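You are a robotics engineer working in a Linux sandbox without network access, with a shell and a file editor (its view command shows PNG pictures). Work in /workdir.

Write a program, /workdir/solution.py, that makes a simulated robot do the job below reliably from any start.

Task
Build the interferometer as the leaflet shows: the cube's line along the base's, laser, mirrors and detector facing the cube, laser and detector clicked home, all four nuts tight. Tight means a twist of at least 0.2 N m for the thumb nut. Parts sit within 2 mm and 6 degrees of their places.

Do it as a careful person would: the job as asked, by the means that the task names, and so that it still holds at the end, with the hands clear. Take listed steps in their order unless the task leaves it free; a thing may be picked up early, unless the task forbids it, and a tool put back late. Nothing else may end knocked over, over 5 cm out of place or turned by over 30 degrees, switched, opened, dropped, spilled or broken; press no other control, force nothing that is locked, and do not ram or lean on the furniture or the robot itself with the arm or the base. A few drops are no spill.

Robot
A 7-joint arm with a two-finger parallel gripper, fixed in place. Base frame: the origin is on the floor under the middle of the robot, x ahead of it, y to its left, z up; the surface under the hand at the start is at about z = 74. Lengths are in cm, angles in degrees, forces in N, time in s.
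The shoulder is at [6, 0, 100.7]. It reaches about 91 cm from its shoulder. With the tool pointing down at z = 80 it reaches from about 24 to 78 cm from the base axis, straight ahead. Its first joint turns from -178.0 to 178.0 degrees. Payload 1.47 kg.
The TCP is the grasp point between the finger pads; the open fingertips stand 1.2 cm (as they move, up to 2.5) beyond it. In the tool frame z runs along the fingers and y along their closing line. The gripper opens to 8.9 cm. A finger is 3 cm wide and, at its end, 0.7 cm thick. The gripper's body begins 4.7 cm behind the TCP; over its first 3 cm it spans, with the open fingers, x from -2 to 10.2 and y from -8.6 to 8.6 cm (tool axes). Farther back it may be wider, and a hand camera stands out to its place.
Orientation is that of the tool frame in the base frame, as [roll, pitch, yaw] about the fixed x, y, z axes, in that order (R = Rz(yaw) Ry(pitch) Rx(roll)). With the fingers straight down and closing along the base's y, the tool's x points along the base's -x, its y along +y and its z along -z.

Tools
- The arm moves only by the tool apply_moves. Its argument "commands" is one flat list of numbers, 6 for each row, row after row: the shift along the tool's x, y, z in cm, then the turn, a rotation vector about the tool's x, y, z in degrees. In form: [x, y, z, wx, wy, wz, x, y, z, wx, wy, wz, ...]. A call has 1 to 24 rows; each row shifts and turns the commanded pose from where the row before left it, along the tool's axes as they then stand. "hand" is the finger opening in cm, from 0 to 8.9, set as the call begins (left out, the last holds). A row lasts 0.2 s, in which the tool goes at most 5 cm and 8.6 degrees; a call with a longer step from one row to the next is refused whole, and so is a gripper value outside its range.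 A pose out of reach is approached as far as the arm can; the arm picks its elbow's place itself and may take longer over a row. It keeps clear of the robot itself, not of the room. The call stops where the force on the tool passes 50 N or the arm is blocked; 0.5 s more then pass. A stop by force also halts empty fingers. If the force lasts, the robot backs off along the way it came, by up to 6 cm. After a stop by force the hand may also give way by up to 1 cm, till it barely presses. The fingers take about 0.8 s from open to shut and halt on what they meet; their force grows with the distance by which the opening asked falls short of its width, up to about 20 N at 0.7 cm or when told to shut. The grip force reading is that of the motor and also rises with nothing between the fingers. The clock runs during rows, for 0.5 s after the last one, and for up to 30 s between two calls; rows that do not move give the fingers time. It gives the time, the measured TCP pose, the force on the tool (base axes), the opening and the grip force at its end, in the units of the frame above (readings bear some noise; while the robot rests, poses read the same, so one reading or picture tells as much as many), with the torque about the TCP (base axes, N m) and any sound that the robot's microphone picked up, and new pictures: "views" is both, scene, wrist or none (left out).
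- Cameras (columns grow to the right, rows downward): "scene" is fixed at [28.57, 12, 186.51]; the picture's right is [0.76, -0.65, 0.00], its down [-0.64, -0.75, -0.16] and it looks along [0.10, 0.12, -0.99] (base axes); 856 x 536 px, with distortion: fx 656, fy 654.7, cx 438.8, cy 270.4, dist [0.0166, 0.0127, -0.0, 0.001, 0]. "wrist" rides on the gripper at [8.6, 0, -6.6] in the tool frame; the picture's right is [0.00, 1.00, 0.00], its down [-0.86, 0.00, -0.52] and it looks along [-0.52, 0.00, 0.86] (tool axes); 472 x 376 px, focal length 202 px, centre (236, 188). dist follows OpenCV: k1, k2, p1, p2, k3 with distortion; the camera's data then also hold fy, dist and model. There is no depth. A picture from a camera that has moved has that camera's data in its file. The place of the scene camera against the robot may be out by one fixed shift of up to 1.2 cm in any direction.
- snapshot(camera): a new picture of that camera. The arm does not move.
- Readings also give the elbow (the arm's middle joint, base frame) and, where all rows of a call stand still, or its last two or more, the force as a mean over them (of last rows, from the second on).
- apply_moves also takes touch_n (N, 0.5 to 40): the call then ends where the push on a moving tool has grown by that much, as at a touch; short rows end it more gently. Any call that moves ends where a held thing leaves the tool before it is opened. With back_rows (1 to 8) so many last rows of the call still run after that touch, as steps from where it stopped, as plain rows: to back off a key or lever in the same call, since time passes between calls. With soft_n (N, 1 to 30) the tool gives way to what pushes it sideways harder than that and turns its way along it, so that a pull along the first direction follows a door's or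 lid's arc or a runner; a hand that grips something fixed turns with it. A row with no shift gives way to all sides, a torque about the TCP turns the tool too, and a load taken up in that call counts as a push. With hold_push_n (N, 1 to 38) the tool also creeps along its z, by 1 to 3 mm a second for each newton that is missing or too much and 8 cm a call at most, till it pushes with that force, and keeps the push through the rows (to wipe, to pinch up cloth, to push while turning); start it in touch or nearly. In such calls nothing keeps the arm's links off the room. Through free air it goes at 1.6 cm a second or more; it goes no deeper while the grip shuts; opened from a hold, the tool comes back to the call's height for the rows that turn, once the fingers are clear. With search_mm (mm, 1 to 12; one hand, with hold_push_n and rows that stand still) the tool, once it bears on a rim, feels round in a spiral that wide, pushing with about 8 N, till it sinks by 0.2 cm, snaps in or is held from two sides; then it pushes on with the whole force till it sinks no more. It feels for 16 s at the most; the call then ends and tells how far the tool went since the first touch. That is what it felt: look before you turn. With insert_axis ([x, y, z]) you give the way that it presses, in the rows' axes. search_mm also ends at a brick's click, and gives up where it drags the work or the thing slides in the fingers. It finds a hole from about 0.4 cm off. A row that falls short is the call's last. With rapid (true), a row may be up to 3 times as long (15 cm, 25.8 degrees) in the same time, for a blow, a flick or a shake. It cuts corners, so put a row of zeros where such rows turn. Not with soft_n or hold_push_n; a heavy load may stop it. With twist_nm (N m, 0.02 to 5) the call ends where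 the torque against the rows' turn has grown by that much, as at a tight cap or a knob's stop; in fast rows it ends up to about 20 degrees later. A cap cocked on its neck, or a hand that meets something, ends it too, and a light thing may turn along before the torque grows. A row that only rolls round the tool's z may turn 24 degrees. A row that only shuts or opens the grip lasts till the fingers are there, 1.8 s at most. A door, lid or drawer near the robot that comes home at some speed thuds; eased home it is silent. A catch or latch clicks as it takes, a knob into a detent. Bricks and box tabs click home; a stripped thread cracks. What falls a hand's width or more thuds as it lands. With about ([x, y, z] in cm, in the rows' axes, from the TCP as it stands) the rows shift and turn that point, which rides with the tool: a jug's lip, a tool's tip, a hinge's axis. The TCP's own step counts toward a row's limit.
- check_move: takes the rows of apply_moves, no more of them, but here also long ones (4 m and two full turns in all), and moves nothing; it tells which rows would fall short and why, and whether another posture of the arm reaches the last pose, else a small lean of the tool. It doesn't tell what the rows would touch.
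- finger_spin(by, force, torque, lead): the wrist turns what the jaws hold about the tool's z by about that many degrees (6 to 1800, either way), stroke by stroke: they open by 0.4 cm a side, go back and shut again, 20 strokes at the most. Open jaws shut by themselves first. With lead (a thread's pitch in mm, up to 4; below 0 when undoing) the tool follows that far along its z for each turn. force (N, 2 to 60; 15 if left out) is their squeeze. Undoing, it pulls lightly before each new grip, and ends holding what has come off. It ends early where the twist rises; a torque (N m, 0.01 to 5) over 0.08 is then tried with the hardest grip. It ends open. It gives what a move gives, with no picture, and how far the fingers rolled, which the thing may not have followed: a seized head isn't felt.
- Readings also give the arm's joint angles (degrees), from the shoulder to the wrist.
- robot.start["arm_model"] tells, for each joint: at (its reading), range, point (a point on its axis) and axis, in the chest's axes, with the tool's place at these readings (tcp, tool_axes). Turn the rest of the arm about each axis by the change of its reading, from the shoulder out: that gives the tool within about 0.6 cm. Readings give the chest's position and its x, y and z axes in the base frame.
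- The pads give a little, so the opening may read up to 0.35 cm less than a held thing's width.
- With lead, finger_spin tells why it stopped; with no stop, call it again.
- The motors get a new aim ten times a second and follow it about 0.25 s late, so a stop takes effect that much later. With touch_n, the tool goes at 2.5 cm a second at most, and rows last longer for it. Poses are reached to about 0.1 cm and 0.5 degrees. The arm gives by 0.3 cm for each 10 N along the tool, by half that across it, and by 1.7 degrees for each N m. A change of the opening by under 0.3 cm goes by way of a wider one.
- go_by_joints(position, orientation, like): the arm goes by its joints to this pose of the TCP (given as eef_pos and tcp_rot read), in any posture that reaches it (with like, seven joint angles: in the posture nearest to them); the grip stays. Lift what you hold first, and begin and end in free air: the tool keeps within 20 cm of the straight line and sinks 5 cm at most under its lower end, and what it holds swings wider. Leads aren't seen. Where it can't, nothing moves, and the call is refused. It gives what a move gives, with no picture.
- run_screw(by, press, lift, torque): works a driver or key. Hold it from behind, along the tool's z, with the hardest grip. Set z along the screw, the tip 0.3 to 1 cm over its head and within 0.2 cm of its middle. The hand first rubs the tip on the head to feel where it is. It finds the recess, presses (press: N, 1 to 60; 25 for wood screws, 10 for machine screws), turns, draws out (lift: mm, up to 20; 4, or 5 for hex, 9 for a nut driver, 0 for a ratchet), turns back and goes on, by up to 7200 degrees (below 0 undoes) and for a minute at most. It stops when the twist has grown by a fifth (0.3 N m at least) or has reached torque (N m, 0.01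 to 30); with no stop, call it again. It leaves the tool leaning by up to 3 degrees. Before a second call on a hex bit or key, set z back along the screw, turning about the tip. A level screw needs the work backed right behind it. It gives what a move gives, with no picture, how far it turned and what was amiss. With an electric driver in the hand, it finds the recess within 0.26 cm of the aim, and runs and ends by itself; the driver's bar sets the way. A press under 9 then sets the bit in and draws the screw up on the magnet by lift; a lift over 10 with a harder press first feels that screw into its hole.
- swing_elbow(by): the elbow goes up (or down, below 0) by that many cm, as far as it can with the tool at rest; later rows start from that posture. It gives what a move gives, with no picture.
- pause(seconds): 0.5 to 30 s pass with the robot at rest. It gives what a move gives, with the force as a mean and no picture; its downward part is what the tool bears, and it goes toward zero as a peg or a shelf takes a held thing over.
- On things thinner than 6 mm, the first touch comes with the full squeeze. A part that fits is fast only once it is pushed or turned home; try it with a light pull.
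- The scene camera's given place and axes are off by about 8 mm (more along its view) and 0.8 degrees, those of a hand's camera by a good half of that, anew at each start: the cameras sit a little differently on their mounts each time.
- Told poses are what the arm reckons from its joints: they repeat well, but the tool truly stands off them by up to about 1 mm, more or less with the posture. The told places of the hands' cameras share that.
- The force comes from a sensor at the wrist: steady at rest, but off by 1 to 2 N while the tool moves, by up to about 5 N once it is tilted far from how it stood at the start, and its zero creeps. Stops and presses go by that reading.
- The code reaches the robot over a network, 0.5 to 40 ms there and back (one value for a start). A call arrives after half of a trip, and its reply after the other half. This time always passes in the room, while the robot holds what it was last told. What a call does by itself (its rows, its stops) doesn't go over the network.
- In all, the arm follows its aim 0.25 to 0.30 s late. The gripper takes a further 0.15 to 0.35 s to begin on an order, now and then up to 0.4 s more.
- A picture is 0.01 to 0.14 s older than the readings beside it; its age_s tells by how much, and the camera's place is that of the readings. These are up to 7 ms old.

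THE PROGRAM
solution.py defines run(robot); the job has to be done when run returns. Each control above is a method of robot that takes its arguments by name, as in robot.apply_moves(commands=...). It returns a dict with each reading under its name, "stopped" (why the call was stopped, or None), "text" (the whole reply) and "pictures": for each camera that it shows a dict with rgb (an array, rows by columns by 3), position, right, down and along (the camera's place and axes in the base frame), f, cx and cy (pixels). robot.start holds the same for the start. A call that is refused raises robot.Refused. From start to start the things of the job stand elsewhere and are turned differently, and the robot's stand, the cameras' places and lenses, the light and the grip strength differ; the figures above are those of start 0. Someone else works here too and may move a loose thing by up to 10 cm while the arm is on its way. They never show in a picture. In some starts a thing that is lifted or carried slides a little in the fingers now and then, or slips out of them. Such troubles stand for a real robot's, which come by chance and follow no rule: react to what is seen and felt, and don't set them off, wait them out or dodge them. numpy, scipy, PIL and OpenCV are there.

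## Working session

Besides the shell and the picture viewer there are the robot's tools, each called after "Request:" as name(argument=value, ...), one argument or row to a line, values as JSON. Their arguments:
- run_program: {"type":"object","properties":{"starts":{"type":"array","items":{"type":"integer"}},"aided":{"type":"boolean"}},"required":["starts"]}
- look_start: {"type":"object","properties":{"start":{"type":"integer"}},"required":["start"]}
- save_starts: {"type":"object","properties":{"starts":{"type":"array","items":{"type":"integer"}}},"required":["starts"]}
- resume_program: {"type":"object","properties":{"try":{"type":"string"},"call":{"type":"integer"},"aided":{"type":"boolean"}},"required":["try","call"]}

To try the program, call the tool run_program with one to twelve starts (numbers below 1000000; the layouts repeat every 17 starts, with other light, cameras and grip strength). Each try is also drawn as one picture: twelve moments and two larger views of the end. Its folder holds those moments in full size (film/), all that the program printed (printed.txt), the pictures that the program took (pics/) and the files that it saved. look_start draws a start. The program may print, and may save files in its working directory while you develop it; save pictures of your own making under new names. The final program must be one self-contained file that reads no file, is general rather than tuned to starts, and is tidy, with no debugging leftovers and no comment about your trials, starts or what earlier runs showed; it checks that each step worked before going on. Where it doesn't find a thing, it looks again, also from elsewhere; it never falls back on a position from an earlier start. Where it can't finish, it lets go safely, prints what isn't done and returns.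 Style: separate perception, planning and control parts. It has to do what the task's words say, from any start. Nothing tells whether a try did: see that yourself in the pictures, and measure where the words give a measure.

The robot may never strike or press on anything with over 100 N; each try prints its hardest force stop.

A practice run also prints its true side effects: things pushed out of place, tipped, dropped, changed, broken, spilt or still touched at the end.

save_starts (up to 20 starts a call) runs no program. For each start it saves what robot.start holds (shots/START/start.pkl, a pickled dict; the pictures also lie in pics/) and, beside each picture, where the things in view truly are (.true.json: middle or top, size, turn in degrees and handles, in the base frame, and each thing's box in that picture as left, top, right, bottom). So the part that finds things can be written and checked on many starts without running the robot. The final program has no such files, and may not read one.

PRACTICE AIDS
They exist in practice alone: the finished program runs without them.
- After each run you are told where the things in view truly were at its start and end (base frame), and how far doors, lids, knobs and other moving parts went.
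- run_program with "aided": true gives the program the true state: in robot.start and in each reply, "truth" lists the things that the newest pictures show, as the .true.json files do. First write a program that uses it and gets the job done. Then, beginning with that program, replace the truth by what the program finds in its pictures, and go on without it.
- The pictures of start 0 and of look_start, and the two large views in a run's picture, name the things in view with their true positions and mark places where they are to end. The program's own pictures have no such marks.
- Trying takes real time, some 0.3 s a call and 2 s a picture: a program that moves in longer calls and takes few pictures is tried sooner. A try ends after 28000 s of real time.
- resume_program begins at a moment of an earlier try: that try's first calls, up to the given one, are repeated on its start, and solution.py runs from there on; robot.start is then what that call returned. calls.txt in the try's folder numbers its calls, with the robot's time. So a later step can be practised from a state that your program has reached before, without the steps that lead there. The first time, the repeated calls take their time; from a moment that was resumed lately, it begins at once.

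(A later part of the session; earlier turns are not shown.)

```bash
cd /workdir && cat src/24_base.py src/26_survey.py src/30_kin.py src/32_clear.py
```

```text
def spot_base(view, table):
    """How well the pattern of sockets shows in the view (up to 1), and the base's pose there."""
    def detail(image):
        image = image.astype(np.float32)
        return cv2.GaussianBlur(image, (0, 0), 0.8) - cv2.GaussianBlur(image, (0, 0), 3)

    def square(cells):
        steps = np.arange(-cells, cells + 1) * 0.25
        return np.dstack([*np.meshgrid(steps, steps), np.zeros((len(steps),) * 2)])

    grid = square(200) + (*view.camera.p[:2], table + DECK_HEIGHT)
    grey = np.log(view.rgb.mean(2).astype(np.float32) + 25)
    top = np.clip(detail(view.sample(grey, grid + 0.3 * EZ, float(grey.mean()))), -0.25, 0.25)
    best = -1, None
    for yaw in range(0, 360, 4):
        points = square(40) @ turn(EZ, yaw)
        off_rim = np.min([np.abs(Solid(level(seat.p, seat.yaw), np.r_[kind.half[:2], 99], round=not kind.period)
                                 .distance(points) - 0.2) for kind, seat in SOCKETS], axis=0)
        likeness = cv2.matchTemplate(top, detail(np.clip(off_rim / 0.3, 0, 1)), cv2.TM_CCOEFF_NORMED)
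        _, peak, _, (i, j) = cv2.minMaxLoc(likeness)
        if peak > best[0]:
            best = peak, level(grid[j + 40, i + 40], yaw)
    return best


def find_dots(view, base, tolerance):
    """Pixels of those coloured dots of the deck that show whole, each near its expected place."""
    cell, found = 0.06, {}
    steps = np.arange(-round((tolerance + 0.9) / cell), round((tolerance + 0.9) / cell) + 1) * cell
    grid = np.dstack([*np.meshgrid(steps, steps), np.zeros((len(steps),) * 2)])
    for k, (dot, tint) in enumerate(zip(DOTS, log_colour(DOT_COLOURS)[1])):
        patch = view.sample(view.rgb, base(grid + dot)).astype(np.float32)
        lit = patch.mean(2) > 0.6 * np.percentile(patch.mean(2), 80)
        if not lit.any():
            continue
        hue = log_colour(patch)[1]
        hue -= np.median(hue[lit], axis=0)
        along = hue @ unit(tint)
        match = (along - 1.5 * np.linalg.norm(hue - along[..., None] * unit(tint), axis=2)).astype(np.float32)
        smooth = cv2.GaussianBlur(match, (0, 0), 0.2 / cell)
        smooth[np.linalg.norm(grid, axis=2) > tolerance] = -1
        middle = grid.reshape(-1, 3)[smooth.argmax()]
        if smooth.max() < 0.15 * np.linalg.norm(tint):
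            continue
        colour = patch - patch.mean(2, keepdims=True)
        for _ in range(3):
            distance = np.linalg.norm(grid - middle, axis=2)
            core, ring = distance < 0.2, (distance > 0.62) & (distance < 0.8)
            if not ring.any() or not core.any():
                break
            ground = np.median(colour[ring], axis=0)
            full = colour[core].mean(0) - ground
            share = np.clip(((colour - ground) @ full / max(full @ full, 1) - 0.15) / 0.7, 0, 1)
            weight = share * (distance < 0.66)
            middle = np.tensordot(weight, grid, 2) / max(weight.sum(), 1e-6)
        else:
            spread = np.sqrt(np.linalg.eigvalsh(np.cov(grid[..., :2].reshape(-1, 2).T, aweights=weight.ravel() + 1e-9)))
            if 0.16 < spread[0] and spread[1] < 0.25 and spread[1] < 1.22 * spread[0] and share[ring].mean() < 0.06:
                found[k] = view.project(base(middle + dot))
    return found


def calibrate(views, base, optics):
    """Finds the camera's true seat and the base's pose from the dots in several views."""
    for tolerance in (2.0, 0.8, 0.4):
        seen = [(view, find_dots(view, base, tolerance)) for view in views]
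        seen = [(view, dots) for view, dots in seen if dots]
        if sum(len(dots) for _, dots in seen) < 20:
            raise Trouble("too few of the base's dots were seen")

        def misses(x):
            seat, pose = Pose().nudged(x[:6]), level(x[6:9], x[9])
            return np.concatenate([(view.project(pose(DOTS[list(dots)]), view.told @ seat)
                                    - list(dots.values())).ravel() for view, dots in seen] + [x[:3] / 3])

        guess = np.r_[optics.correction.p, Rotation.from_matrix(optics.correction.R).as_rotvec(), base.p, base.yaw]
        fit = least_squares(misses, least_squares(misses, guess, loss="soft_l1").x, loss="cauchy", f_scale=0.4)
        optics.correction, base = Pose().nudged(fit.x[:6]), level(fit.x[6:9], fit.x[9])
    if np.median(np.abs(fit.fun)) > 0.5:
        raise Trouble("the views of the base disagree")
    return base


def white_balance(views, base_pose):
    """Gains that make the bare corner of the deck grey."""
    points = base_pose(np.array([[(x, y, 0) for x in np.arange(-7, 0, 0.5)] for y in np.arange(-6.5, -3.2, 0.5)]))
    colours = np.array([np.median(view.sample(view.rgb, points).reshape(-1, 3), axis=0) for view in views])
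    colours = colours[(colours.min(1) > 90) & (colours.max(1) < 245)]
    return np.median(colours.mean(1, keepdims=True) / colours, axis=0) if len(colours) else np.ones(3)


def bench_outline(views, world):
    """The convex outline of the bench top, as far as the views show it."""
    grid = bench_grid(world, 0.3)
    votes, seen = np.zeros((2,) + grid.shape[:2], np.float32)
    for view in views:
        free = (view.hand_depth > 99).astype(np.float32)
        near = (np.sum((grid - view.camera.p) ** 2, axis=2) / 900) ** -2
        votes += near * view.sample(free * (ANY_LIGHT[MATERIAL["bench"]][view.codes] > 1), grid)
        seen += near * view.sample(free, grid)
    top = cv2.morphologyEx((votes > 0.5 * seen + 0.02).astype(np.uint8), cv2.MORPH_OPEN, np.ones((5, 5)))
    _, labels, stats, _ = cv2.connectedComponentsWithStats(top)
    large = (stats[labels, cv2.CC_STAT_AREA] > 1000) & (top > 0)
    if not large.any():
        raise Trouble("the bench top was not seen")
    return cv2.approxPolyDP(cv2.convexHull(grid[large][:, :2].astype(np.float32)), 0.25, True)[:, 0].astype(float)


def with_depth(sights):
    return [(sight.view, sight.depth) for sight in sights]


def find_large(kind, sights, world):
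    """The best match for a large thing anywhere on the bench."""
    spots = bench_grid(world, 2.0).reshape(-1, 3)
    x, y = world.base.pose.local(spots)[:, :2].T
    spots = spots[(np.abs(x) < 25) & (y > 10) & (y < 40) if kind is LEAFLET else
                  world.open_to(spots, 4) & (world.support(spots) <= world.table)]
    pose = search(kind, spots, sights, 2.0, 8 if kind is LEAFLET else 15, 5, 50)[0].pose
    pose = climb(kind.shape, pose, sights, np.array([0.4, 0.4, 0, 0, 0, 2]))
    pose, edges = fit_edges(kind.shape, pose, with_depth(sights), np.array([0.5, 0.5, 0.01, 0.01, 0.01, 2]))
    match = rate(kind, pose, sights)
    match.edges = edges
    return match


def settle(kind, pose):
    """The pose with the side that is nearly uppermost turned truly up."""
    ups = np.array(kind.ups) @ pose.R.T
    up = ups[ups[:, 2].argmax()] if kind.period else pose.R[:, 2] * np.sign(pose.R[2, 2])
    if not kind.period and abs(pose.R[2, 2]) < 0.7:
        up = unit(EZ - pose.R[:, 2] * pose.R[2, 2])
    return Pose(pose.p, swing(up, EZ) @ pose.R)


def polish(kind, pose, sights):
    """Fits all six degrees of freedom, by colour and then by edges."""
    pose = climb(kind.shape, pose, sights, np.array([0.12, 0.12, 0.12, 7, 7, 5]), rounds=10)
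    pose, edges = fit_edges(kind.shape, pose, with_depth(sights), np.array([0.2, 0.2, 0.2, 6, 6, 6]))
    if kind.reversible and pose.tilt > 90:
        pose = pose @ Pose(R=turn(EX, 180))
    resting = settle(kind, pose)
    if resting.gap(pose)[1] < 6:
        resting, support = fit_edges(kind.shape, resting, with_depth(sights), np.array([0.2, 0.2, 0.1, 0.01, 0.01, 6]),
                                     reaches=(2, 1.5, 1.5))
        if support > edges - 0.04:
            pose, edges = resting, support
    match = rate(kind, pose, sights)
    match.edges = edges
    return match


def apart(a, b):
    return float(np.linalg.norm((a - b)[:2]))


def candidates(kind, points, sights, world):
    """For each distinct point, the likeliest resting poses of the kind there and the sights that show them."""
    found, done = [], []
    for point in points:
        near = best_sights(sights, np.r_[point[:2], world.support(point) + 1.4], 3)
        if near and all(apart(point, other) > 1.2 for other in done):
            done.append(point)
            options = search_near(kind, point, near, world, keep=2)
            best = options[0]
            if best.quality > 0.03:
                best.edges = fit_edges(kind.shape, best.pose, with_depth(near), np.array([0.2, 0.2, 0.2, 3, 3, 6]))[1]
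                found.append((best, near))
    return found


def examine(match, sights, world):
    """The exact pose and posture of a thing that was roughly matched, from close sights."""
    kind = match.kind
    options = search_near(kind, match.pose.p, sights, world, radius=0.5, keep=7)
    options += search(kind, np.array([np.r_[match.pose.p[:2], world.support(match.pose.p) + 0.3]]), sights,
                      0.5, 20, 2, 120, (EZ,))
    return max((polish(kind, option.pose, sights) for option in options), key=lambda option: option.merit)


def weight_of(match, sights):
    """A match's merit per area of the thing that the sights show, to compare matches from different sights."""
    return match.merit / max(sum(sight.worth(match.pose.p) for sight in sights) * sights[0].view.f ** 2, 1)


def identify(world, views, centre, radius, exact=False):
    """Replaces what is believed about the small loose things near the centre by what the views show."""
    before = [thing for thing in world.things
              if thing.kind in SMALL_KINDS and not thing.built_in and apart(thing.pose.p, centre) < radius]
    world.things = [thing for thing in world.things if thing not in before]
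    world.leads = [lead for lead in world.leads if apart(lead.pose.p, centre) > radius / 2]
    sights = [Sight(view, world) for view in views]
    kinds = [kind for kind in SMALL_KINDS if world.wanted(kind)]
    peaks = {tell: blobs(tell, sights, world, centre, radius) for tell in {tell for kind in kinds for tell in kind.tells}}
    rough = []
    for kind in kinds:
        count = 3 if exact else 2 * world.wanted(kind) + 6
        points = [thing.pose.p for thing in before if thing.kind is kind]
        rough += candidates(kind, points + [point for tell in kind.tells for point in peaks[tell][:count]], sights, world)
    rough.sort(key=lambda entry: -weight_of(*entry))
    while rough:
        rivals = [entry for entry in rough if apart(entry[0].pose.p, rough[0][0].pose.p) < 1.5]
        rough = [entry for entry in rough if not any(entry is rival for rival in rivals)]
        if exact and rivals[0][0].quality > 0.08:
            firsts = {match.kind: (match, near) for match, near in rivals[::-1] if match.merit > 0.4 * rivals[0][0].merit}
            rivals = sorted(((examine(match, near, world), near) for match, near in firsts.values()),
                            key=lambda entry: -weight_of(*entry))
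        best = rivals[0][0]
        taken = any(solid.distance(best.pose.p) < 0.1 for thing in world.things for solid in thing.solids
                    if thing.kind is not BASE)
        debug("match", best.kind.name, world.base.pose.local(best.pose.p), f"t{best.pose.tilt:.0f} q{best.quality:.2f} e{best.edges:.2f}",
              f"w{weight_of(*rivals[0]):.2f}", [f"{m.kind.name} {weight_of(m, n):.2f}" for m, n in rivals[1:]], taken)
        if not taken and best.quality > 0.12 and best.edges > (0.3 if exact else 0.15):
            world.things.append(Thing(best.kind, best.pose, weight=weight_of(*rivals[0])))
            rivals = rivals[1:]
        if not exact:
            world.leads += [Thing(match.kind, match.pose, weight=weight_of(match, near)) for match, near in rivals]
    world.leads += [thing for thing in before if apart(thing.pose.p, centre) > radius / 2
                    and all(apart(thing.pose.p, other.pose.p) > 1.5 for other in world.loose(thing.kind))]


def find_lid(sights, world):
    points = blobs("black", sights, world, world.base.pose.p, np.inf)[:12]
    found = candidates(LID, points, sights, world)
    return max(found, key=lambda entry: weight_of(*entry))[0] if found else None


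def map_bench(world, views):
    """Finds all loose things anew, the large ones first so that they explain their own pixels."""
    world.things = [thing for thing in world.things if thing.built_in or thing is world.base]
    world.leads = []
    for kind in (TRAY, LEAFLET, BOARD, WALL, LID):
        if kind in (TRAY, LEAFLET, BOARD) or world.wanted(kind):
            sights = [Sight(view, world) for view in views]
            match = find_lid(sights, world) if kind is LID else find_large(kind, sights, world)
            if match and match.quality > 0.2:
                world.things.append(Thing(kind, match.pose))
    identify(world, views, world.base.pose.p, np.inf)


def refit(thing, views, world, reach=0.4):
    """The match of a thing that lies level, within some reach of where it is believed to be."""
    sights = [Sight(view, world, [thing]) for view in views]
    spin = math.degrees(reach / max(thing.kind.radius, 3))
    pose = climb(thing.kind.shape, thing.pose, sights, np.array([reach / 2, reach / 2, 0, 0, 0, spin / 2]))
    pose, edges = fit_edges(thing.kind.shape, pose, with_depth(sights), np.array([0.3, 0.3, 0.01, 0.01, 0.01, 4]),
                            faint=thing.kind.faint)
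    match = rate(thing.kind, pose, sights)
    match.edges = edges
    return match


def track_base(world, views):
    """Follows the base if it has been nudged; tells whether it was recognised."""
    solids = [solid for thing in world.things if thing.kind is not LID for solid in thing.solids]
    sights = [(view, np.minimum(view.cast(solids)[0], view.hand_depth)) for view in views]
    slack, best = np.array([0.5, 0.5, 0.002, 0.002, 0.002, 2]), (None, -1)
    for reaches in ((2.5, 2, 1.5, 1.5), (6, 4, 3, 2, 1.5, 1.5), (14, 10, 7, 5, 3, 2, 1.5, 1.5)):
        if best[1] < 0.45:
            fit = fit_edges(BASE.shape, world.base.pose, sights, slack, reaches=reaches, faint=BASE.faint)
            best = fit if fit[1] > best[1] + 0.08 else best
    pose, edges = best
    debug("base", world.base.pose.local(pose.p), f"{wrap(pose.yaw - world.base.pose.yaw):.2f} e{edges:.2f}")
    if edges > 0.34:
        world.move_base(Pose(np.r_[pose.p[:2], world.base.pose.p[2]], pose.R))
    return edges > 0.34


def find_moved_base(world, views):
    """Looks for the base within a hand's breadth of its last place; tells whether it was recognised."""
    last = world.base.pose
    sights = [Sight(view, world, [thing for thing in world.things if thing.built_in] + [world.base]) for view in views]
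    spots = grid_around(last.p, 12, 1.0) + last.p[2] * EZ
    yaws = np.arange(-40, 41, 5)
    places, turns = np.tile(spots, (len(yaws), 1)), np.repeat(turn(EZ, yaws) @ last.R, len(spots), axis=0)
    best = colour_scores(BASE.shape, places, turns, sights, 200)[0].argmax()
    world.move_base(climb(BASE.shape, Pose(places[best], turns[best]), sights, np.array([0.6, 0.6, 0, 0, 0, 3])))
    found = track_base(world, views)
    if not found:
        world.move_base(last)
    return found


def in_seat(thing, goal, views, world):
    """Whether the views show the thing at its goal, and not resting higher or askew."""
    kind, sights = thing.kind, with_depth([Sight(view, world, [thing]) for view in views])
    lean = 4 if kind in SMALL_KINDS else 1
    fits = [fit_edges(kind.shape, goal.raised(height), sights, np.array([0.1, 0.1, 0.15, lean, lean, lean]), faint=kind.faint)
            for height in (0, 0.3, 0.6, 1.0)]
    pose, edges = max(fits, key=lambda fit: fit[1] - 0.1 * fit[0].gap(goal)[0])
    debug("seated?", goal.local(pose.p), f"{pose.gap(goal)[1]:.1f} t{pose.tilt:.1f}", [f"{e:.2f}" for _, e in fits])
    return edges > 0.33 and pose.gap(goal)[0] < 0.22 and pose.tilt < 1.5 * lean


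def find_in_hand(thing, expected, view, world):
    """The held thing's pose in the tool's frame, where the picture shows it, and the share of its edges found."""
    kind, axes, sights = thing.kind, view.tool.R, [Sight(view, world, [thing])]
    slack = np.array([0.15, 0.02, 0.15, 0.3, 3, 2 if kind is LID else 0.3])
    starts = [view.tool @ expected, climb(kind.shape, view.tool @ expected, sights, 2 * slack, axes=axes)]
    fits = [fit_edges(kind.shape, start, with_depth(sights), slack, axes, faint=kind.faint) for start in starts]
    pose, edges = fits[1] if fits[1][1] > fits[0][1] + 0.08 else fits[0]
    debug("hand", [f"{(p.p - starts[0].p) @ axes} {Rotation.from_matrix(p.R @ starts[0].R.T).as_rotvec(degrees=True) @ axes} {e:.2f}" for p, e in fits])
    return view.tool.inv() @ pose, edges


def seen_shift(kind, before, after):
    """How far a thing has moved between two poses in the tool's frame, across the camera's line of sight."""
    corners = kind.shape.solids[kind.handles[0]].corners
    if not kind.period:
        corners = np.outer((-1, 1), kind.half[2] * EZ)
    shift, rays = after(corners) - before(corners), unit(before(corners) - CAMERA_SEAT)
    return float(np.linalg.norm(np.cross(shift, rays), axis=1).mean())


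# ======================================================================================
# Planning
# ======================================================================================

class Kinematics:
    """Forward and inverse kinematics from the robot's own description of its joints."""

    LIMIT_MARGIN = 4.0

    def __init__(self, start):
        model = start["arm_model"]
        self.at = np.array(model["at"], float)
        self.low, self.high = np.array(model["range"], float).T
        chest = np.array(start["chest position"], float)
        self.points = np.array(model["point"], float) + chest
        self.axes = unit(model["axis"])
        self.cross = np.array([np.cross(np.eye(3), a) for a in self.axes])
        self.tool = Pose(np.array(model["tcp"]) + chest,
                         Rotation.from_matrix(np.array(model["tool_axes"]).T).as_matrix())
        self.shoulder = self.points[0]

    def forward(self, q):
        """The tool's pose, and each joint's point and axis."""
        a = np.radians(q - self.at)[:, None, None]
        turns = np.eye(3) + np.sin(a) * self.cross + (1 - np.cos(a)) * self.cross @ self.cross
        R, t = np.eye(3), np.zeros(3)
        points, axes = np.empty((7, 3)), np.empty((7, 3))
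        for j in range(7):
            points[j], axes[j] = R @ self.points[j] + t, R @ self.axes[j]
            R = R @ turns[j]
            t = points[j] - R @ self.points[j]
        return Pose(t, R) @ self.tool, points, axes

    def descend(self, pose, q):
        """Joint angles near q that reach the pose, or None."""
        q = np.array(q, float)
        ease = np.array([1, 1, 0.35, 1, 1, 1, 1])
        last = np.inf
        for step in range(60):
            tool, points, axes = self.forward(q)
            error = np.r_[pose.p - tool.p, 30 * Rotation.from_matrix(pose.R @ tool.R.T).as_rotvec()]
            size = np.linalg.norm(error)
            if size < 0.02:
                return q
            if step > 8 and size > 0.97 * last:
                return None
            last = size
            J = np.vstack([np.cross(axes, tool.p - points).T, 30 * axes.T]) * ease
            move = np.degrees(ease * (J.T @ np.linalg.solve(J @ J.T + np.eye(6), error)))
            q = np.clip(q + move * min(1, 25 / np.abs(move).max()),
                        self.low + self.LIMIT_MARGIN, self.high - self.LIMIT_MARGIN)
        return None

    def posture(self, pose, roll_room=6.0):
        """Elbow-up joint angles for the pose, with room left for the wrist to roll; else None."""
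        wrist = pose.p - 15 * pose.R[:, 2] - self.shoulder
        if np.linalg.norm(wrist) > 78:
            return None
        azimuth = bearing(wrist)
        seed = np.array([azimuth, 20, 0, 90, 0, 70, 0.0])
        flange = self.forward(seed)[0].R
        rolled = flange.T @ swing(pose.R[:, 2], flange[:, 2]) @ pose.R
        seed[6] = np.clip(bearing(rolled[:, 0]), -160, 160)
        q = self.descend(pose, seed)
        if q is None or abs(q[6]) > self.high[6] - roll_room or abs(q[2]) > 30 or q[3] < 28:
            return None
        return q

    def azimuth(self, point):
        return bearing(np.asarray(point) - self.shoulder)


def box_gaps(p, R, half, q, S, size):
    """Gaps between pairs of boxes along their best separating axis; below 0 where they overlap."""
    T, t = np.einsum("nji,njk->nik", R, S), np.einsum("nji,nj->ni", R, q - p)
    A, i, j = np.abs(T), [1, 2, 0], [2, 0, 1]
    own = np.abs(t) - half - np.einsum("nij,nj->ni", A, size)
    other = np.abs(np.einsum("nij,ni->nj", T, t)) - size - np.einsum("nij,ni->nj", A, half)
    crossed = (np.abs(t[:, j, None] * T[:, i] - t[:, i, None] * T[:, j]) - half[:, i, None] * A[:, j]
               - half[:, j, None] * A[:, i] - size[:, None, i] * A[:, :, j] - size[:, None, j] * A[:, :, i])
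    crossed = np.where(A < 0.995, crossed / np.sqrt(np.maximum(1 - T ** 2, 0.009)), -np.inf)
    return np.maximum(np.maximum(own, other).max(1), crossed.max((1, 2)))


class Boxes:
    """Solids, stacked for quick tests of clearance."""

    FAR = 3.0

    def __init__(self, solids):
        self.p, self.R = np.array([s.pose.p for s in solids]), np.array([s.pose.R for s in solids])
        self.half, self.round = np.array([s.half for s in solids]), np.array([s.round for s in solids])
        self.top = self.p[:, 2] + (np.abs(self.R[:, 2]) * self.half).sum(1)

    def gaps(self, moving, pose=Pose()):
        """For each solid, its gap to the nearest of the moving ones at that pose (FAR at most)."""
        p, R = pose(moving.p), pose.R @ moving.R
        apart = np.abs(np.einsum("mnj,njk->mnk", p[:, None] - self.p, self.R)) - self.half
        a, b = np.nonzero(apart.max(2) < np.linalg.norm(moving.half, axis=1)[:, None] + self.FAR)
        gaps = box_gaps(p[a], R[a], moving.half[a], self.p[b], self.R[b], self.half[b])
        close = self.round[b] & (gaps < 1)
        if close.any():     # a cylinder is what three turned boxes have in common
            m, n = a[close], b[close]
            for spin in turn(EZ, [30, 60]):
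                gaps[close] = np.maximum(gaps[close], box_gaps(p[m], R[m], moving.half[m], self.p[n],
                                                               self.R[n] @ spin, self.half[n]))
        least = np.full(len(self.p), self.FAR)
        np.minimum.at(least, b, gaps)
        return least

    def clearance(self, moving, pose=Pose()):
        return float(self.gaps(moving, pose).min())


@cache
def hand_boxes(width, shut=None):
    return Boxes(hand_solids(width, shut) + [CAMERA_POD])


def obstacles(world, without=None, blanket=0.0):
    """The bench top and all things on it."""
    bench = block((-200, -200, world.table - 50), (200, 200, world.table + blanket))
    return Boxes([bench] + world.bumps + [solid for thing in world.things if thing is not without for solid in thing.solids])
```

```bash
cd /workdir && cat src/34_grasp.py src/40_arm.py
```

```text
@dataclass
class Grasp:
    """The tool's pose in the thing's frame, the width between the pads, and the opening to come with."""
    tool: Pose
    width: float
    opening: float
    merit: float

    @property
    def hand(self):
        """All that the hand sweeps as it closes."""
        return hand_boxes(round(self.opening, 2), round(self.width, 2))

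    @property
    def ajar(self):
        """The same, stopping just short of the thing."""
        return hand_boxes(round(self.opening, 2), round(self.width + 0.2, 2))


def closing_axes(handle):
    """The nearly level lines along which the fingers can close on a solid, with its width along each."""
    axes = handle.pose.R.T
    if not handle.round:
        lines = list(zip(axes, 2 * handle.half))
    elif abs(axes[2, 2]) > 0.7:
        lines = [(spoke, 2 * handle.half[0]) for spoke in turn(axes[2], np.arange(0, 180, 15)) @ axes[0]]
    else:
        lines = [(unit(np.cross(axes[2], EZ)), 2 * handle.half[0]), (axes[2], 2 * handle.half[2])]
    return [(sense * axis, width) for axis, width in lines for sense in (1, -1) if abs(axis[2]) < 0.6 and width < 6]


def grasps(thing, leans):
    """All sensible grasps of a thing as it lies, with the tool at these leans from upright; the best first."""
    pad = np.array([(x, 0, -z) for x in midpoints(2.8, 0.14) for z in np.arange(0.12, 3.4, 0.14)])
    found = []
    for handle in [thing.solids[k] for k in thing.kind.handles]:
        for closing, width in closing_axes(handle):
            down = unit(closing * closing[2] - EZ)
            side = np.cross(closing, down)
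            local = np.abs(down @ handle.pose.R)
            depth = local[2] * handle.half[2] + (math.hypot(*local[:2]) * handle.half[0] if handle.round
                                                 else local[:2] @ handle.half[:2])
            on_face = thing.kind.half[0] < 0.9 and thing.kind.period and abs(closing @ thing.pose.R[:, 0]) > 0.9
            least = -0.25 if thing.kind is NUT and thing.pose.tilt < 30 else 0
            lifts = [lift for lift in (-0.2, 0.02, 0.17, 0.3, 0.55, 0.85, 1.15, 1.45, 1.8, 2.2) if least < lift < 2 * depth - 0.4]
            for lean in leans:
                R = turn(closing, -lean) @ np.c_[side, closing, down]
                sine = math.sin(math.radians(lean))
                ways = np.array(list(itertools.product(lifts, np.arange(-5, 6) * 0.4 if lean else np.arange(-2, 3) * 0.5)))
                tips = handle.pose.p + np.outer(depth - ways[:, 0] - 1.5 * abs(sine), down) + np.outer(ways[:, 1], side)
                touched = tips[:, None] + pad @ R.T
                inside = handle.distance(touched) < 0
                if handle.round and abs(closing @ handle.pose.R[:, 2]) < 0.5:
                    inside &= np.linalg.norm(handle.pose.local(touched)[..., :2], axis=-1) < 0.45
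                for tip, (lift, _), points, mask in zip(tips, ways, touched, inside):
                    if mask.sum() >= 15:
                        off_centre = abs((points[mask].mean(0) - handle.pose.p) @ side)
                        bite = 2 * depth - lift - 1.5 * abs(sine)
                        merit = (2 * math.sqrt(min(mask.sum() * 0.02, 3.0) / 3.0) - off_centre * (2.5 if handle.round else 1.2)
                                 - (0.2 if lean else 0.7) * abs((tip - handle.pose.p) @ side) - 0.4 * abs(bite - thing.kind.bite)
                                 - abs(lean) / 40 - 0.9 * on_face - 1.5 * abs(closing[2]))
                        tool = thing.pose.inv() @ Pose(tip - R[:, 2] * finger_reach(width), R)
                        found += [Grasp(tool, width, width + 1.0, merit), Grasp(tool, width, width + 0.5, merit - 0.6)]
    return sorted(found, key=lambda grasp: -grasp.merit)


def twins(kind, pose):
    """The poses in which a kind looks the same as in this one, the same way up."""
    return [pose @ level((0, 0, 0), yaw) for yaw in np.arange(0, 360, kind.period or 15)]


@dataclass
class Transfer:
    """One pick and place: into the thing's seat if final, else onto a free spot of the bench."""
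    thing: Thing
    grasp: Grasp
    origin: Pose
    goal: Pose
    final: bool = False
    seen: Pose = None           # where the camera saw the thing, in the tool's frame, once the fingers had closed

    @property
    def in_place(self):
        """Whether the thing already stands on the way into its seat, and only has to be brought home."""
        return self.final and apart(self.origin.p, self.goal.p) < 0.25 and self.origin.gap(self.goal)[1] < 8


class Planner:
    """Chooses viewpoints, routes and grasps that the arm reaches and that touch nothing else."""

    APPROACH = 4.0
    UPRIGHT_LEANS = (0, -12, 12, -24, 24, -34)
    TIPPING_LEANS = (-55, -62, 30, 36)

    def __init__(self, kinematics, world):
        self.kinematics, self.world = kinematics, world

    def posture(self, tool, around, roll_room=6.0):
        """Joint angles for the tool's pose that keep the wrist and the forearm off the things, or None."""
        q = self.kinematics.posture(tool, roll_room)
        return q if q is not None and around.clearance(self.links(q)) > 0.5 else None

    def links(self, q):
        tool, joints, _ = self.kinematics.forward(q)
        return Boxes([Solid(Pose(joints[4] + share * (joints[3] - joints[4]), tool.R), np.full(3, 4.8))
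                      for share in (0, 0.25, 0.5, 0.75)])

    def room(self, grasp, pose, around):
        """Gaps between each obstacle and the hand, as it comes to hold a thing at the pose."""
        tool = pose @ grasp.tool
        gaps = around.gaps(grasp.hand, tool)
        if gaps.min() > 0.1:
            for way in (-tool.R[:, 2] * self.APPROACH / 2, -tool.R[:, 2] * self.APPROACH, EZ * self.APPROACH):
                gaps = np.minimum(gaps, around.gaps(grasp.hand, tool.shifted(way)))
        return gaps

    def reaches(self, tool, around):
        return all(self.posture(tool.shifted(way), around) is not None
                   for way in (0, -tool.R[:, 2] * self.APPROACH, EZ * 7))

    def choose_goal(self, grasp, goals, around):
        """The first of the goals at which this grasp can let go."""
        for goal in goals:
            if self.room(grasp, goal, around).min() > 0.15 and self.reaches(goal @ grasp.tool, around):
                return goal
        return None

    def best_transfer(self, thing, leans, goals_for, around=None):
        """The best grasp that also suits one of its goals; goals_for(grasp) lists those."""
        around = around or obstacles(self.world, thing)
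        beside = around.top > min(solid.corners[:, 2].min() for solid in thing.solids) + 0.25
        own = Boxes(thing.solids)
        best, best_score, reached, failures = None, -np.inf, {}, {}
        for grasp in grasps(thing, leans):
            if grasp.merit + 1.5 <= best_score:
                break
            tool, way = thing.pose @ grasp.tool, grasp.tool.R.round(2).tobytes()
            if not reached.get(way, True) or failures.get(way, 0) > 300:
                continue
            gaps = self.room(grasp, thing.pose, around)
            score = grasp.merit + 3 * gaps[beside].min(initial=0.5)
            if gaps.min() > 0.1 and score > best_score and own.clearance(grasp.ajar, tool) > 0.03:
                if way not in reached:
                    reached[way] = self.reaches(tool, around)
                goals = goals_for(grasp) if reached[way] else []
                goal = self.choose_goal(grasp, goals, around)
                if goal:
                    best, best_score = Transfer(thing, grasp, thing.pose, goal), score
                else:
                    failures[way] = failures.get(way, 0) + (len(goals) or np.inf)
        return best

    def easiest_first(self, grasp, goals):
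        """The goals in the order of how little they roll the wrist and how little the tool leans inward."""
        def strain(goal):
            tool = goal @ grasp.tool
            outward = unit((tool.p - self.kinematics.shoulder) * (1, 1, 0))
            return -(tool.R[:, 0] + tool.R[:, 2] / 2) @ outward
        return sorted(goals, key=strain)

    def free_spots(self, thing, radius, count=6):
        """Open places of the bench within easy reach, the best first."""
        world = self.world
        spots = bench_grid(world, 1.5).reshape(-1, 3)
        free = world.inset(spots) - 1
        for other in world.things:
            for solid in other.solids[:4] if other is not thing else ():
                free = np.minimum(free, solid.distance(spots + 0.3 * EZ) - 4 * (other.kind is LEAFLET))
            if other.kind is WALL and other is not thing:
                free[np.all(np.abs(other.pose.local(spots)[:, :2]) < (9.6, 7.9), axis=1)] = 0
        reach = np.linalg.norm((spots - self.kinematics.shoulder)[:, :2], axis=1)
        cost = (0.03 * np.linalg.norm(spots - thing.pose.p, axis=1) - 0.5 * np.minimum(free - radius, 8)
                + 0.2 * np.maximum(np.abs(reach - 48) - 10, 0) + 1000 * (free < radius + 1.5))
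        chosen = []
        while len(chosen) < count and cost.min() < 500:
            chosen.append(spots[cost.argmin()])
            cost[np.linalg.norm(spots - chosen[-1], axis=1) < 6] = 1000
        return chosen

    def bench_poses(self, thing, R):
        """Poses with the side up that R has up, at each free spot in turn, in steps of yaw."""
        radius = 12.5 if thing.kind is WALL else 15 if thing.kind is LID else 2
        return [[Pose(spot + thing.kind.rest_height(R) * EZ, spin @ R) for spin in turn(EZ, np.arange(0, 360, 20))]
                for spot in self.free_spots(thing, radius)]

    def tipping(self, thing, around=None):
        """A transfer that tips a lying or upside-down thing by a quarter turn towards standing."""
        known = {}

        def goals_for(grasp):
            tool = thing.pose @ grasp.tool
            lean_sense = np.sign(np.cross(-EZ, tool.R[:, 2]) @ tool.R[:, 1])
            R = settle(thing.kind, Pose(R=turn(tool.R[:, 1], -90 * lean_sense) @ thing.pose.R)).R
            upness = abs if thing.kind.reversible else float
            if upness(R[2, 2]) < upness(thing.pose.R[2, 2]) + 0.4:
                return []
            key = R.round(1).tobytes()
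            if key not in known:
                known[key] = self.bench_poses(thing, R)[:3]
            return [goal for poses in known[key] for goal in self.easiest_first(grasp, poses)[:7]]

        return self.best_transfer(thing, self.TIPPING_LEANS, goals_for, around)

    def shifting(self, thing, places=None):
        """A transfer that puts a thing on a free spot as it lies."""
        places = places or self.bench_poses(thing, settle(thing.kind, thing.pose).R)
        return self.best_transfer(thing, self.UPRIGHT_LEANS + (34, -45), lambda grasp: [
            goal for poses in places for goal in self.easiest_first(grasp, poses)[:6]])

    def parking(self, transfer):
        """Where to set the held thing down again as it lay; its old place if no other will do."""
        thing, grasp = transfer.thing, transfer.grasp
        places = self.bench_poses(thing, settle(thing.kind, transfer.origin).R)
        goals = [goal for poses in places for goal in self.easiest_first(grasp, poses)[:6]]
        return self.choose_goal(grasp, goals, obstacles(self.world, thing)) or transfer.origin

    def tipping_places(self, thing):
        """Poses on the bench in which a lying thing could be tipped up."""
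        around, places = obstacles(self.world, thing), []
        for poses in self.bench_poses(thing, settle(thing.kind, thing.pose).R):
            places.append([pose for pose in poses[::3] if self.tipping(Thing(thing.kind, pose), around)])
            if sum(map(len, places)) >= 3:
                break
        return places

    def seating(self, thing, seat):
        """A transfer of a standing thing into its seat."""
        goals = twins(thing.kind, self.world.base.pose @ seat)
        if apart(thing.pose.p, goals[0].p) < 0.25:
            goals = [goal for goal in goals if goal.gap(thing.pose)[1] < 8] or goals

        def goals_for(grasp):
            on_axis = np.linalg.norm(grasp.tool.p[:2]) < 0.02 and grasp.tool.tilt > 179
            return self.easiest_first(grasp, goals) if on_axis or thing.kind is not NUT else []

        transfer = self.best_transfer(thing, (0,) if thing.kind is NUT else self.UPRIGHT_LEANS, goals_for)
        if transfer:
            transfer.final = True
        return transfer

    def next_transfer(self, thing, seat):
        """The next transfer that brings a thing nearer its seat; if it is hemmed in, one that clears a neighbour."""
        if thing.pose.tilt < 40:
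            transfer = thing.pose.tilt < 8 and self.seating(thing, seat) or self.shifting(thing)
        else:
            transfer = self.tipping(thing) or self.shifting(thing, self.tipping_places(thing))
        if transfer:
            return transfer
        loose = [other for other in self.world.things if other is not thing and not other.built_in
                 and other.kind in (*SMALL_KINDS, WALL, LID)]
        gap = {other: min(solid.distance(thing.pose.p) for solid in other.solids) for other in loose}
        for other in sorted((other for other in loose if gap[other] < 6), key=gap.get):
            transfer = self.shifting(other)
            if transfer:
                return transfer
        raise Trouble(f"no way to take hold of the {thing.kind.name}")

    def blanketed(self, without=None):
        """The obstacles, under a blanket that covers small things wherever they may be."""
        return obstacles(self.world, without, BLANKET)

    def viewpoints(self, point, count, distance=5.5, first=0):
        """Tool poses round a point from which the camera sees it well, as different as can be."""
        around, hand = self.blanketed(), hand_boxes(WIDE_OPEN)
        screens = [solid for thing in self.world.things for solid in thing.solids
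                   if thing.kind is not LID and solid.distance(point) > 0.6]
        azimuth, options = self.kinematics.azimuth(point), []
        for heading in range(-150, 151, 25):
            for extra, lean in sorted(itertools.product((0, 1, 2.5, 5, 9), (0, 12, 25, 38)), key=lambda x: x[0] + x[1] / 6):
                R = turn(turn(EZ, azimuth) @ EY, -lean) @ hand_down(azimuth + heading)
                tool = Pose(point - R[:, 2] * (distance + extra), R)
                if around.clearance(hand, tool) > 1.0 and self.posture(tool, around) is not None:
                    eye = tool(CAMERA_SEAT)
                    hidden = np.mean([any(solid.entry(eye, unit(point + z * EZ - eye)[None])[0] < np.linalg.norm(point - eye)
                                          for solid in screens) for z in (-0.7, 0, 0.7)])
                    options.append((tool, unit(eye - point), heading, extra / 20 + 1.2 * hidden))
                    break
        chosen = []
        while options and len(chosen) < count:
            chosen.append(min(options, key=lambda option: option[3] + (
                -min(np.linalg.norm(option[1] - other[1]) for other in chosen) if chosen else abs(option[2] - first) / 300)))
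            options = [option for option in options if option is not chosen[-1]]
        if not chosen:
            raise Trouble("no place to look from")
        return [option[0] for option in sorted(chosen, key=lambda option: option[2])]

    def above(self, tool, height, q, around):
        """The pose raised to a height over the bench (drawn in if that is out of reach), with its joint angles."""
        rise = max(self.world.table + height - tool.p[2], 0)
        for inward in (0, 0.35, 0.8):
            pose = tool.shifted(rise * (EZ + inward * unit((self.kinematics.shoulder - tool.p) * (1, 1, 0))))
            joints = self.posture(pose, around) if q is None else self.kinematics.descend(pose, q)
            if joints is not None:
                return pose, joints
        return None, None

    def route(self, start, q, goal, moving, without=None):
        """A clear way: the pose to rise to, the joint angles to swing through, and the pose to sink from."""
        around, covered = obstacles(self.world, without), self.blanketed(without)
        for height in (0, 8, 10, 12, 14, 17, 21, 26, 32):
            (risen, first), (sunk, last) = self.above(start, height, q, around), self.above(goal, height, None, around)
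            if risen and sunk:
                path = np.linspace(first, last, 2 + int(np.abs(last - first).max() / 3))
                if all(covered.clearance(moving, self.kinematics.forward(joints)[0]) > 0.9
                       and around.clearance(self.links(joints)) > 0.4 for joints in path):
                    return risen, path, sunk
        raise Trouble("no clear way for the arm")


# ======================================================================================
# Control
# ======================================================================================

class Arm:
    """The robot's controls in terms of poses, and its wrist camera."""

    def __init__(self, robot):
        self.robot, self.reply = robot, robot.start
        self.kinematics, self.optics = Kinematics(robot.start), Optics()
        self.aim = self.tool        # the pose that the arm was last told to take
        self.clicks = 0             # how many catches were heard to take

    @property
    def tool(self):
        return Pose(self.reply["eef_pos"], Rotation.from_euler("xyz", self.reply["tcp_rot"], degrees=True).as_matrix())

    @property
    def joints(self):
        return np.array(self.reply["joint angles"], float)

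    @property
    def width(self):
        return self.reply["width"]

    def call(self, control, **arguments):
        """Runs one control and tells why it stopped early, if it did."""
        try:
            self.reply = getattr(self.robot, control)(**arguments)
        except self.robot.Refused as refusal:
            raise Trouble(f"{control} was refused: {refusal}") from None
        self.clicks += any(sound in str(self.reply.get("heard")) for sound in ("snap", "click"))
        return self.reply["stopped"]

    def glide(self, target, step=2.0, **options):
        """Goes straight to the pose, in rows of at most that step; tells why it stopped early, if it did."""
        while True:
            distance, angle = self.aim.gap(target)
            count = max(1, math.ceil(distance / step - 1e-6), math.ceil(angle / (3 * min(step, 2.5)) - 1e-6))
            spin = Rotation.from_matrix(self.aim.R.T @ target.R).as_rotvec(degrees=True) / count
            shift = (target.p - self.aim.p) @ self.aim.R / count
            rows = [np.r_[Rotation.from_rotvec(-k * spin, degrees=True).apply(shift), spin] for k in range(min(count, 24))]
            begin = self.aim
            self.aim = begin @ Pose(len(rows) * shift, Rotation.from_rotvec(len(rows) * spin, degrees=True).as_matrix())
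            stopped = self.call("apply_moves", commands=np.ravel(rows).tolist(), **options)
            if stopped:
                way = unit(self.aim.p - begin.p)
                self.aim = Pose(begin.p + way * (way @ (self.tool.p - begin.p)), self.aim.R if angle < 1 else self.tool.R)
            if stopped or count <= 24:
                return stopped

    def move(self, target, step=2.0, **options):
        """A straight move that has to arrive."""
        stopped = self.glide(target, step, **options)
        if not stopped and self.tool.gap(target)[0] > 0.25:
            self.aim = self.tool
            stopped = self.glide(target, step, **options)
        if stopped or self.tool.gap(target)[0] > 0.6:
            raise Trouble(f"a move ended early: {stopped or 'it fell short'}")

    def press(self, force, search=0):
        """Pushes straight down; with a search width (mm), feels round for the hole first."""
        options = dict(search_mm=search) if search else {}
        self.call("apply_moves", commands=[0] * 18, hold_push_n=force, insert_axis=(-self.tool.R[2]).tolist(), **options)
        self.aim = self.tool
        self.glide(self.tool.raised(-0.3), 0.1, touch_n=0.5)      # a stop by touch takes the push off again

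    def screw_down(self, torque, lead, by=1800):
        """Turns what lies between the jaws clockwise, stroke by stroke; tells why it stopped early, if it did."""
        stopped = self.call("finger_spin", by=by, torque=torque, lead=lead)
        self.aim = self.tool
        return stopped

    def swing_to(self, pose, q):
        orientation = Rotation.from_matrix(pose.R).as_euler("xyz", degrees=True)
        self.aim = pose
        stopped = self.call("go_by_joints", position=pose.p.tolist(), orientation=orientation.tolist(), like=q.tolist())
        if stopped:
            self.aim = self.tool
            raise Trouble(f"a swing ended early: {stopped}")

    def swing_along(self, path, end):
        """Follows joint angles to the pose at their end, in as few swings as keep near a straight line."""
        poses = [self.kinematics.forward(q)[0] for q in path[:-1]] + [end]
        points = np.array([pose.p for pose in poses])
        bulge = np.linalg.norm(np.cross(points - points[0], unit(points[-1] - points[0])), axis=1).max()
        pieces = 1 + int(math.sqrt(bulge / 10))
        for piece in range(1, pieces + 1):
            k = round(piece * (len(path) - 1) / pieces)
            self.swing_to(poses[k], path[k])

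    def set_hand(self, opening):
        self.call("apply_moves", commands=[0] * 6, hand=float(np.clip(opening, 0, WIDE_OPEN)))

    def look(self):
        self.call("apply_moves", commands=[0] * 6, views="wrist")
        return View(self.reply["pictures"]["wrist"], self.tool, self.width, self.optics)
```

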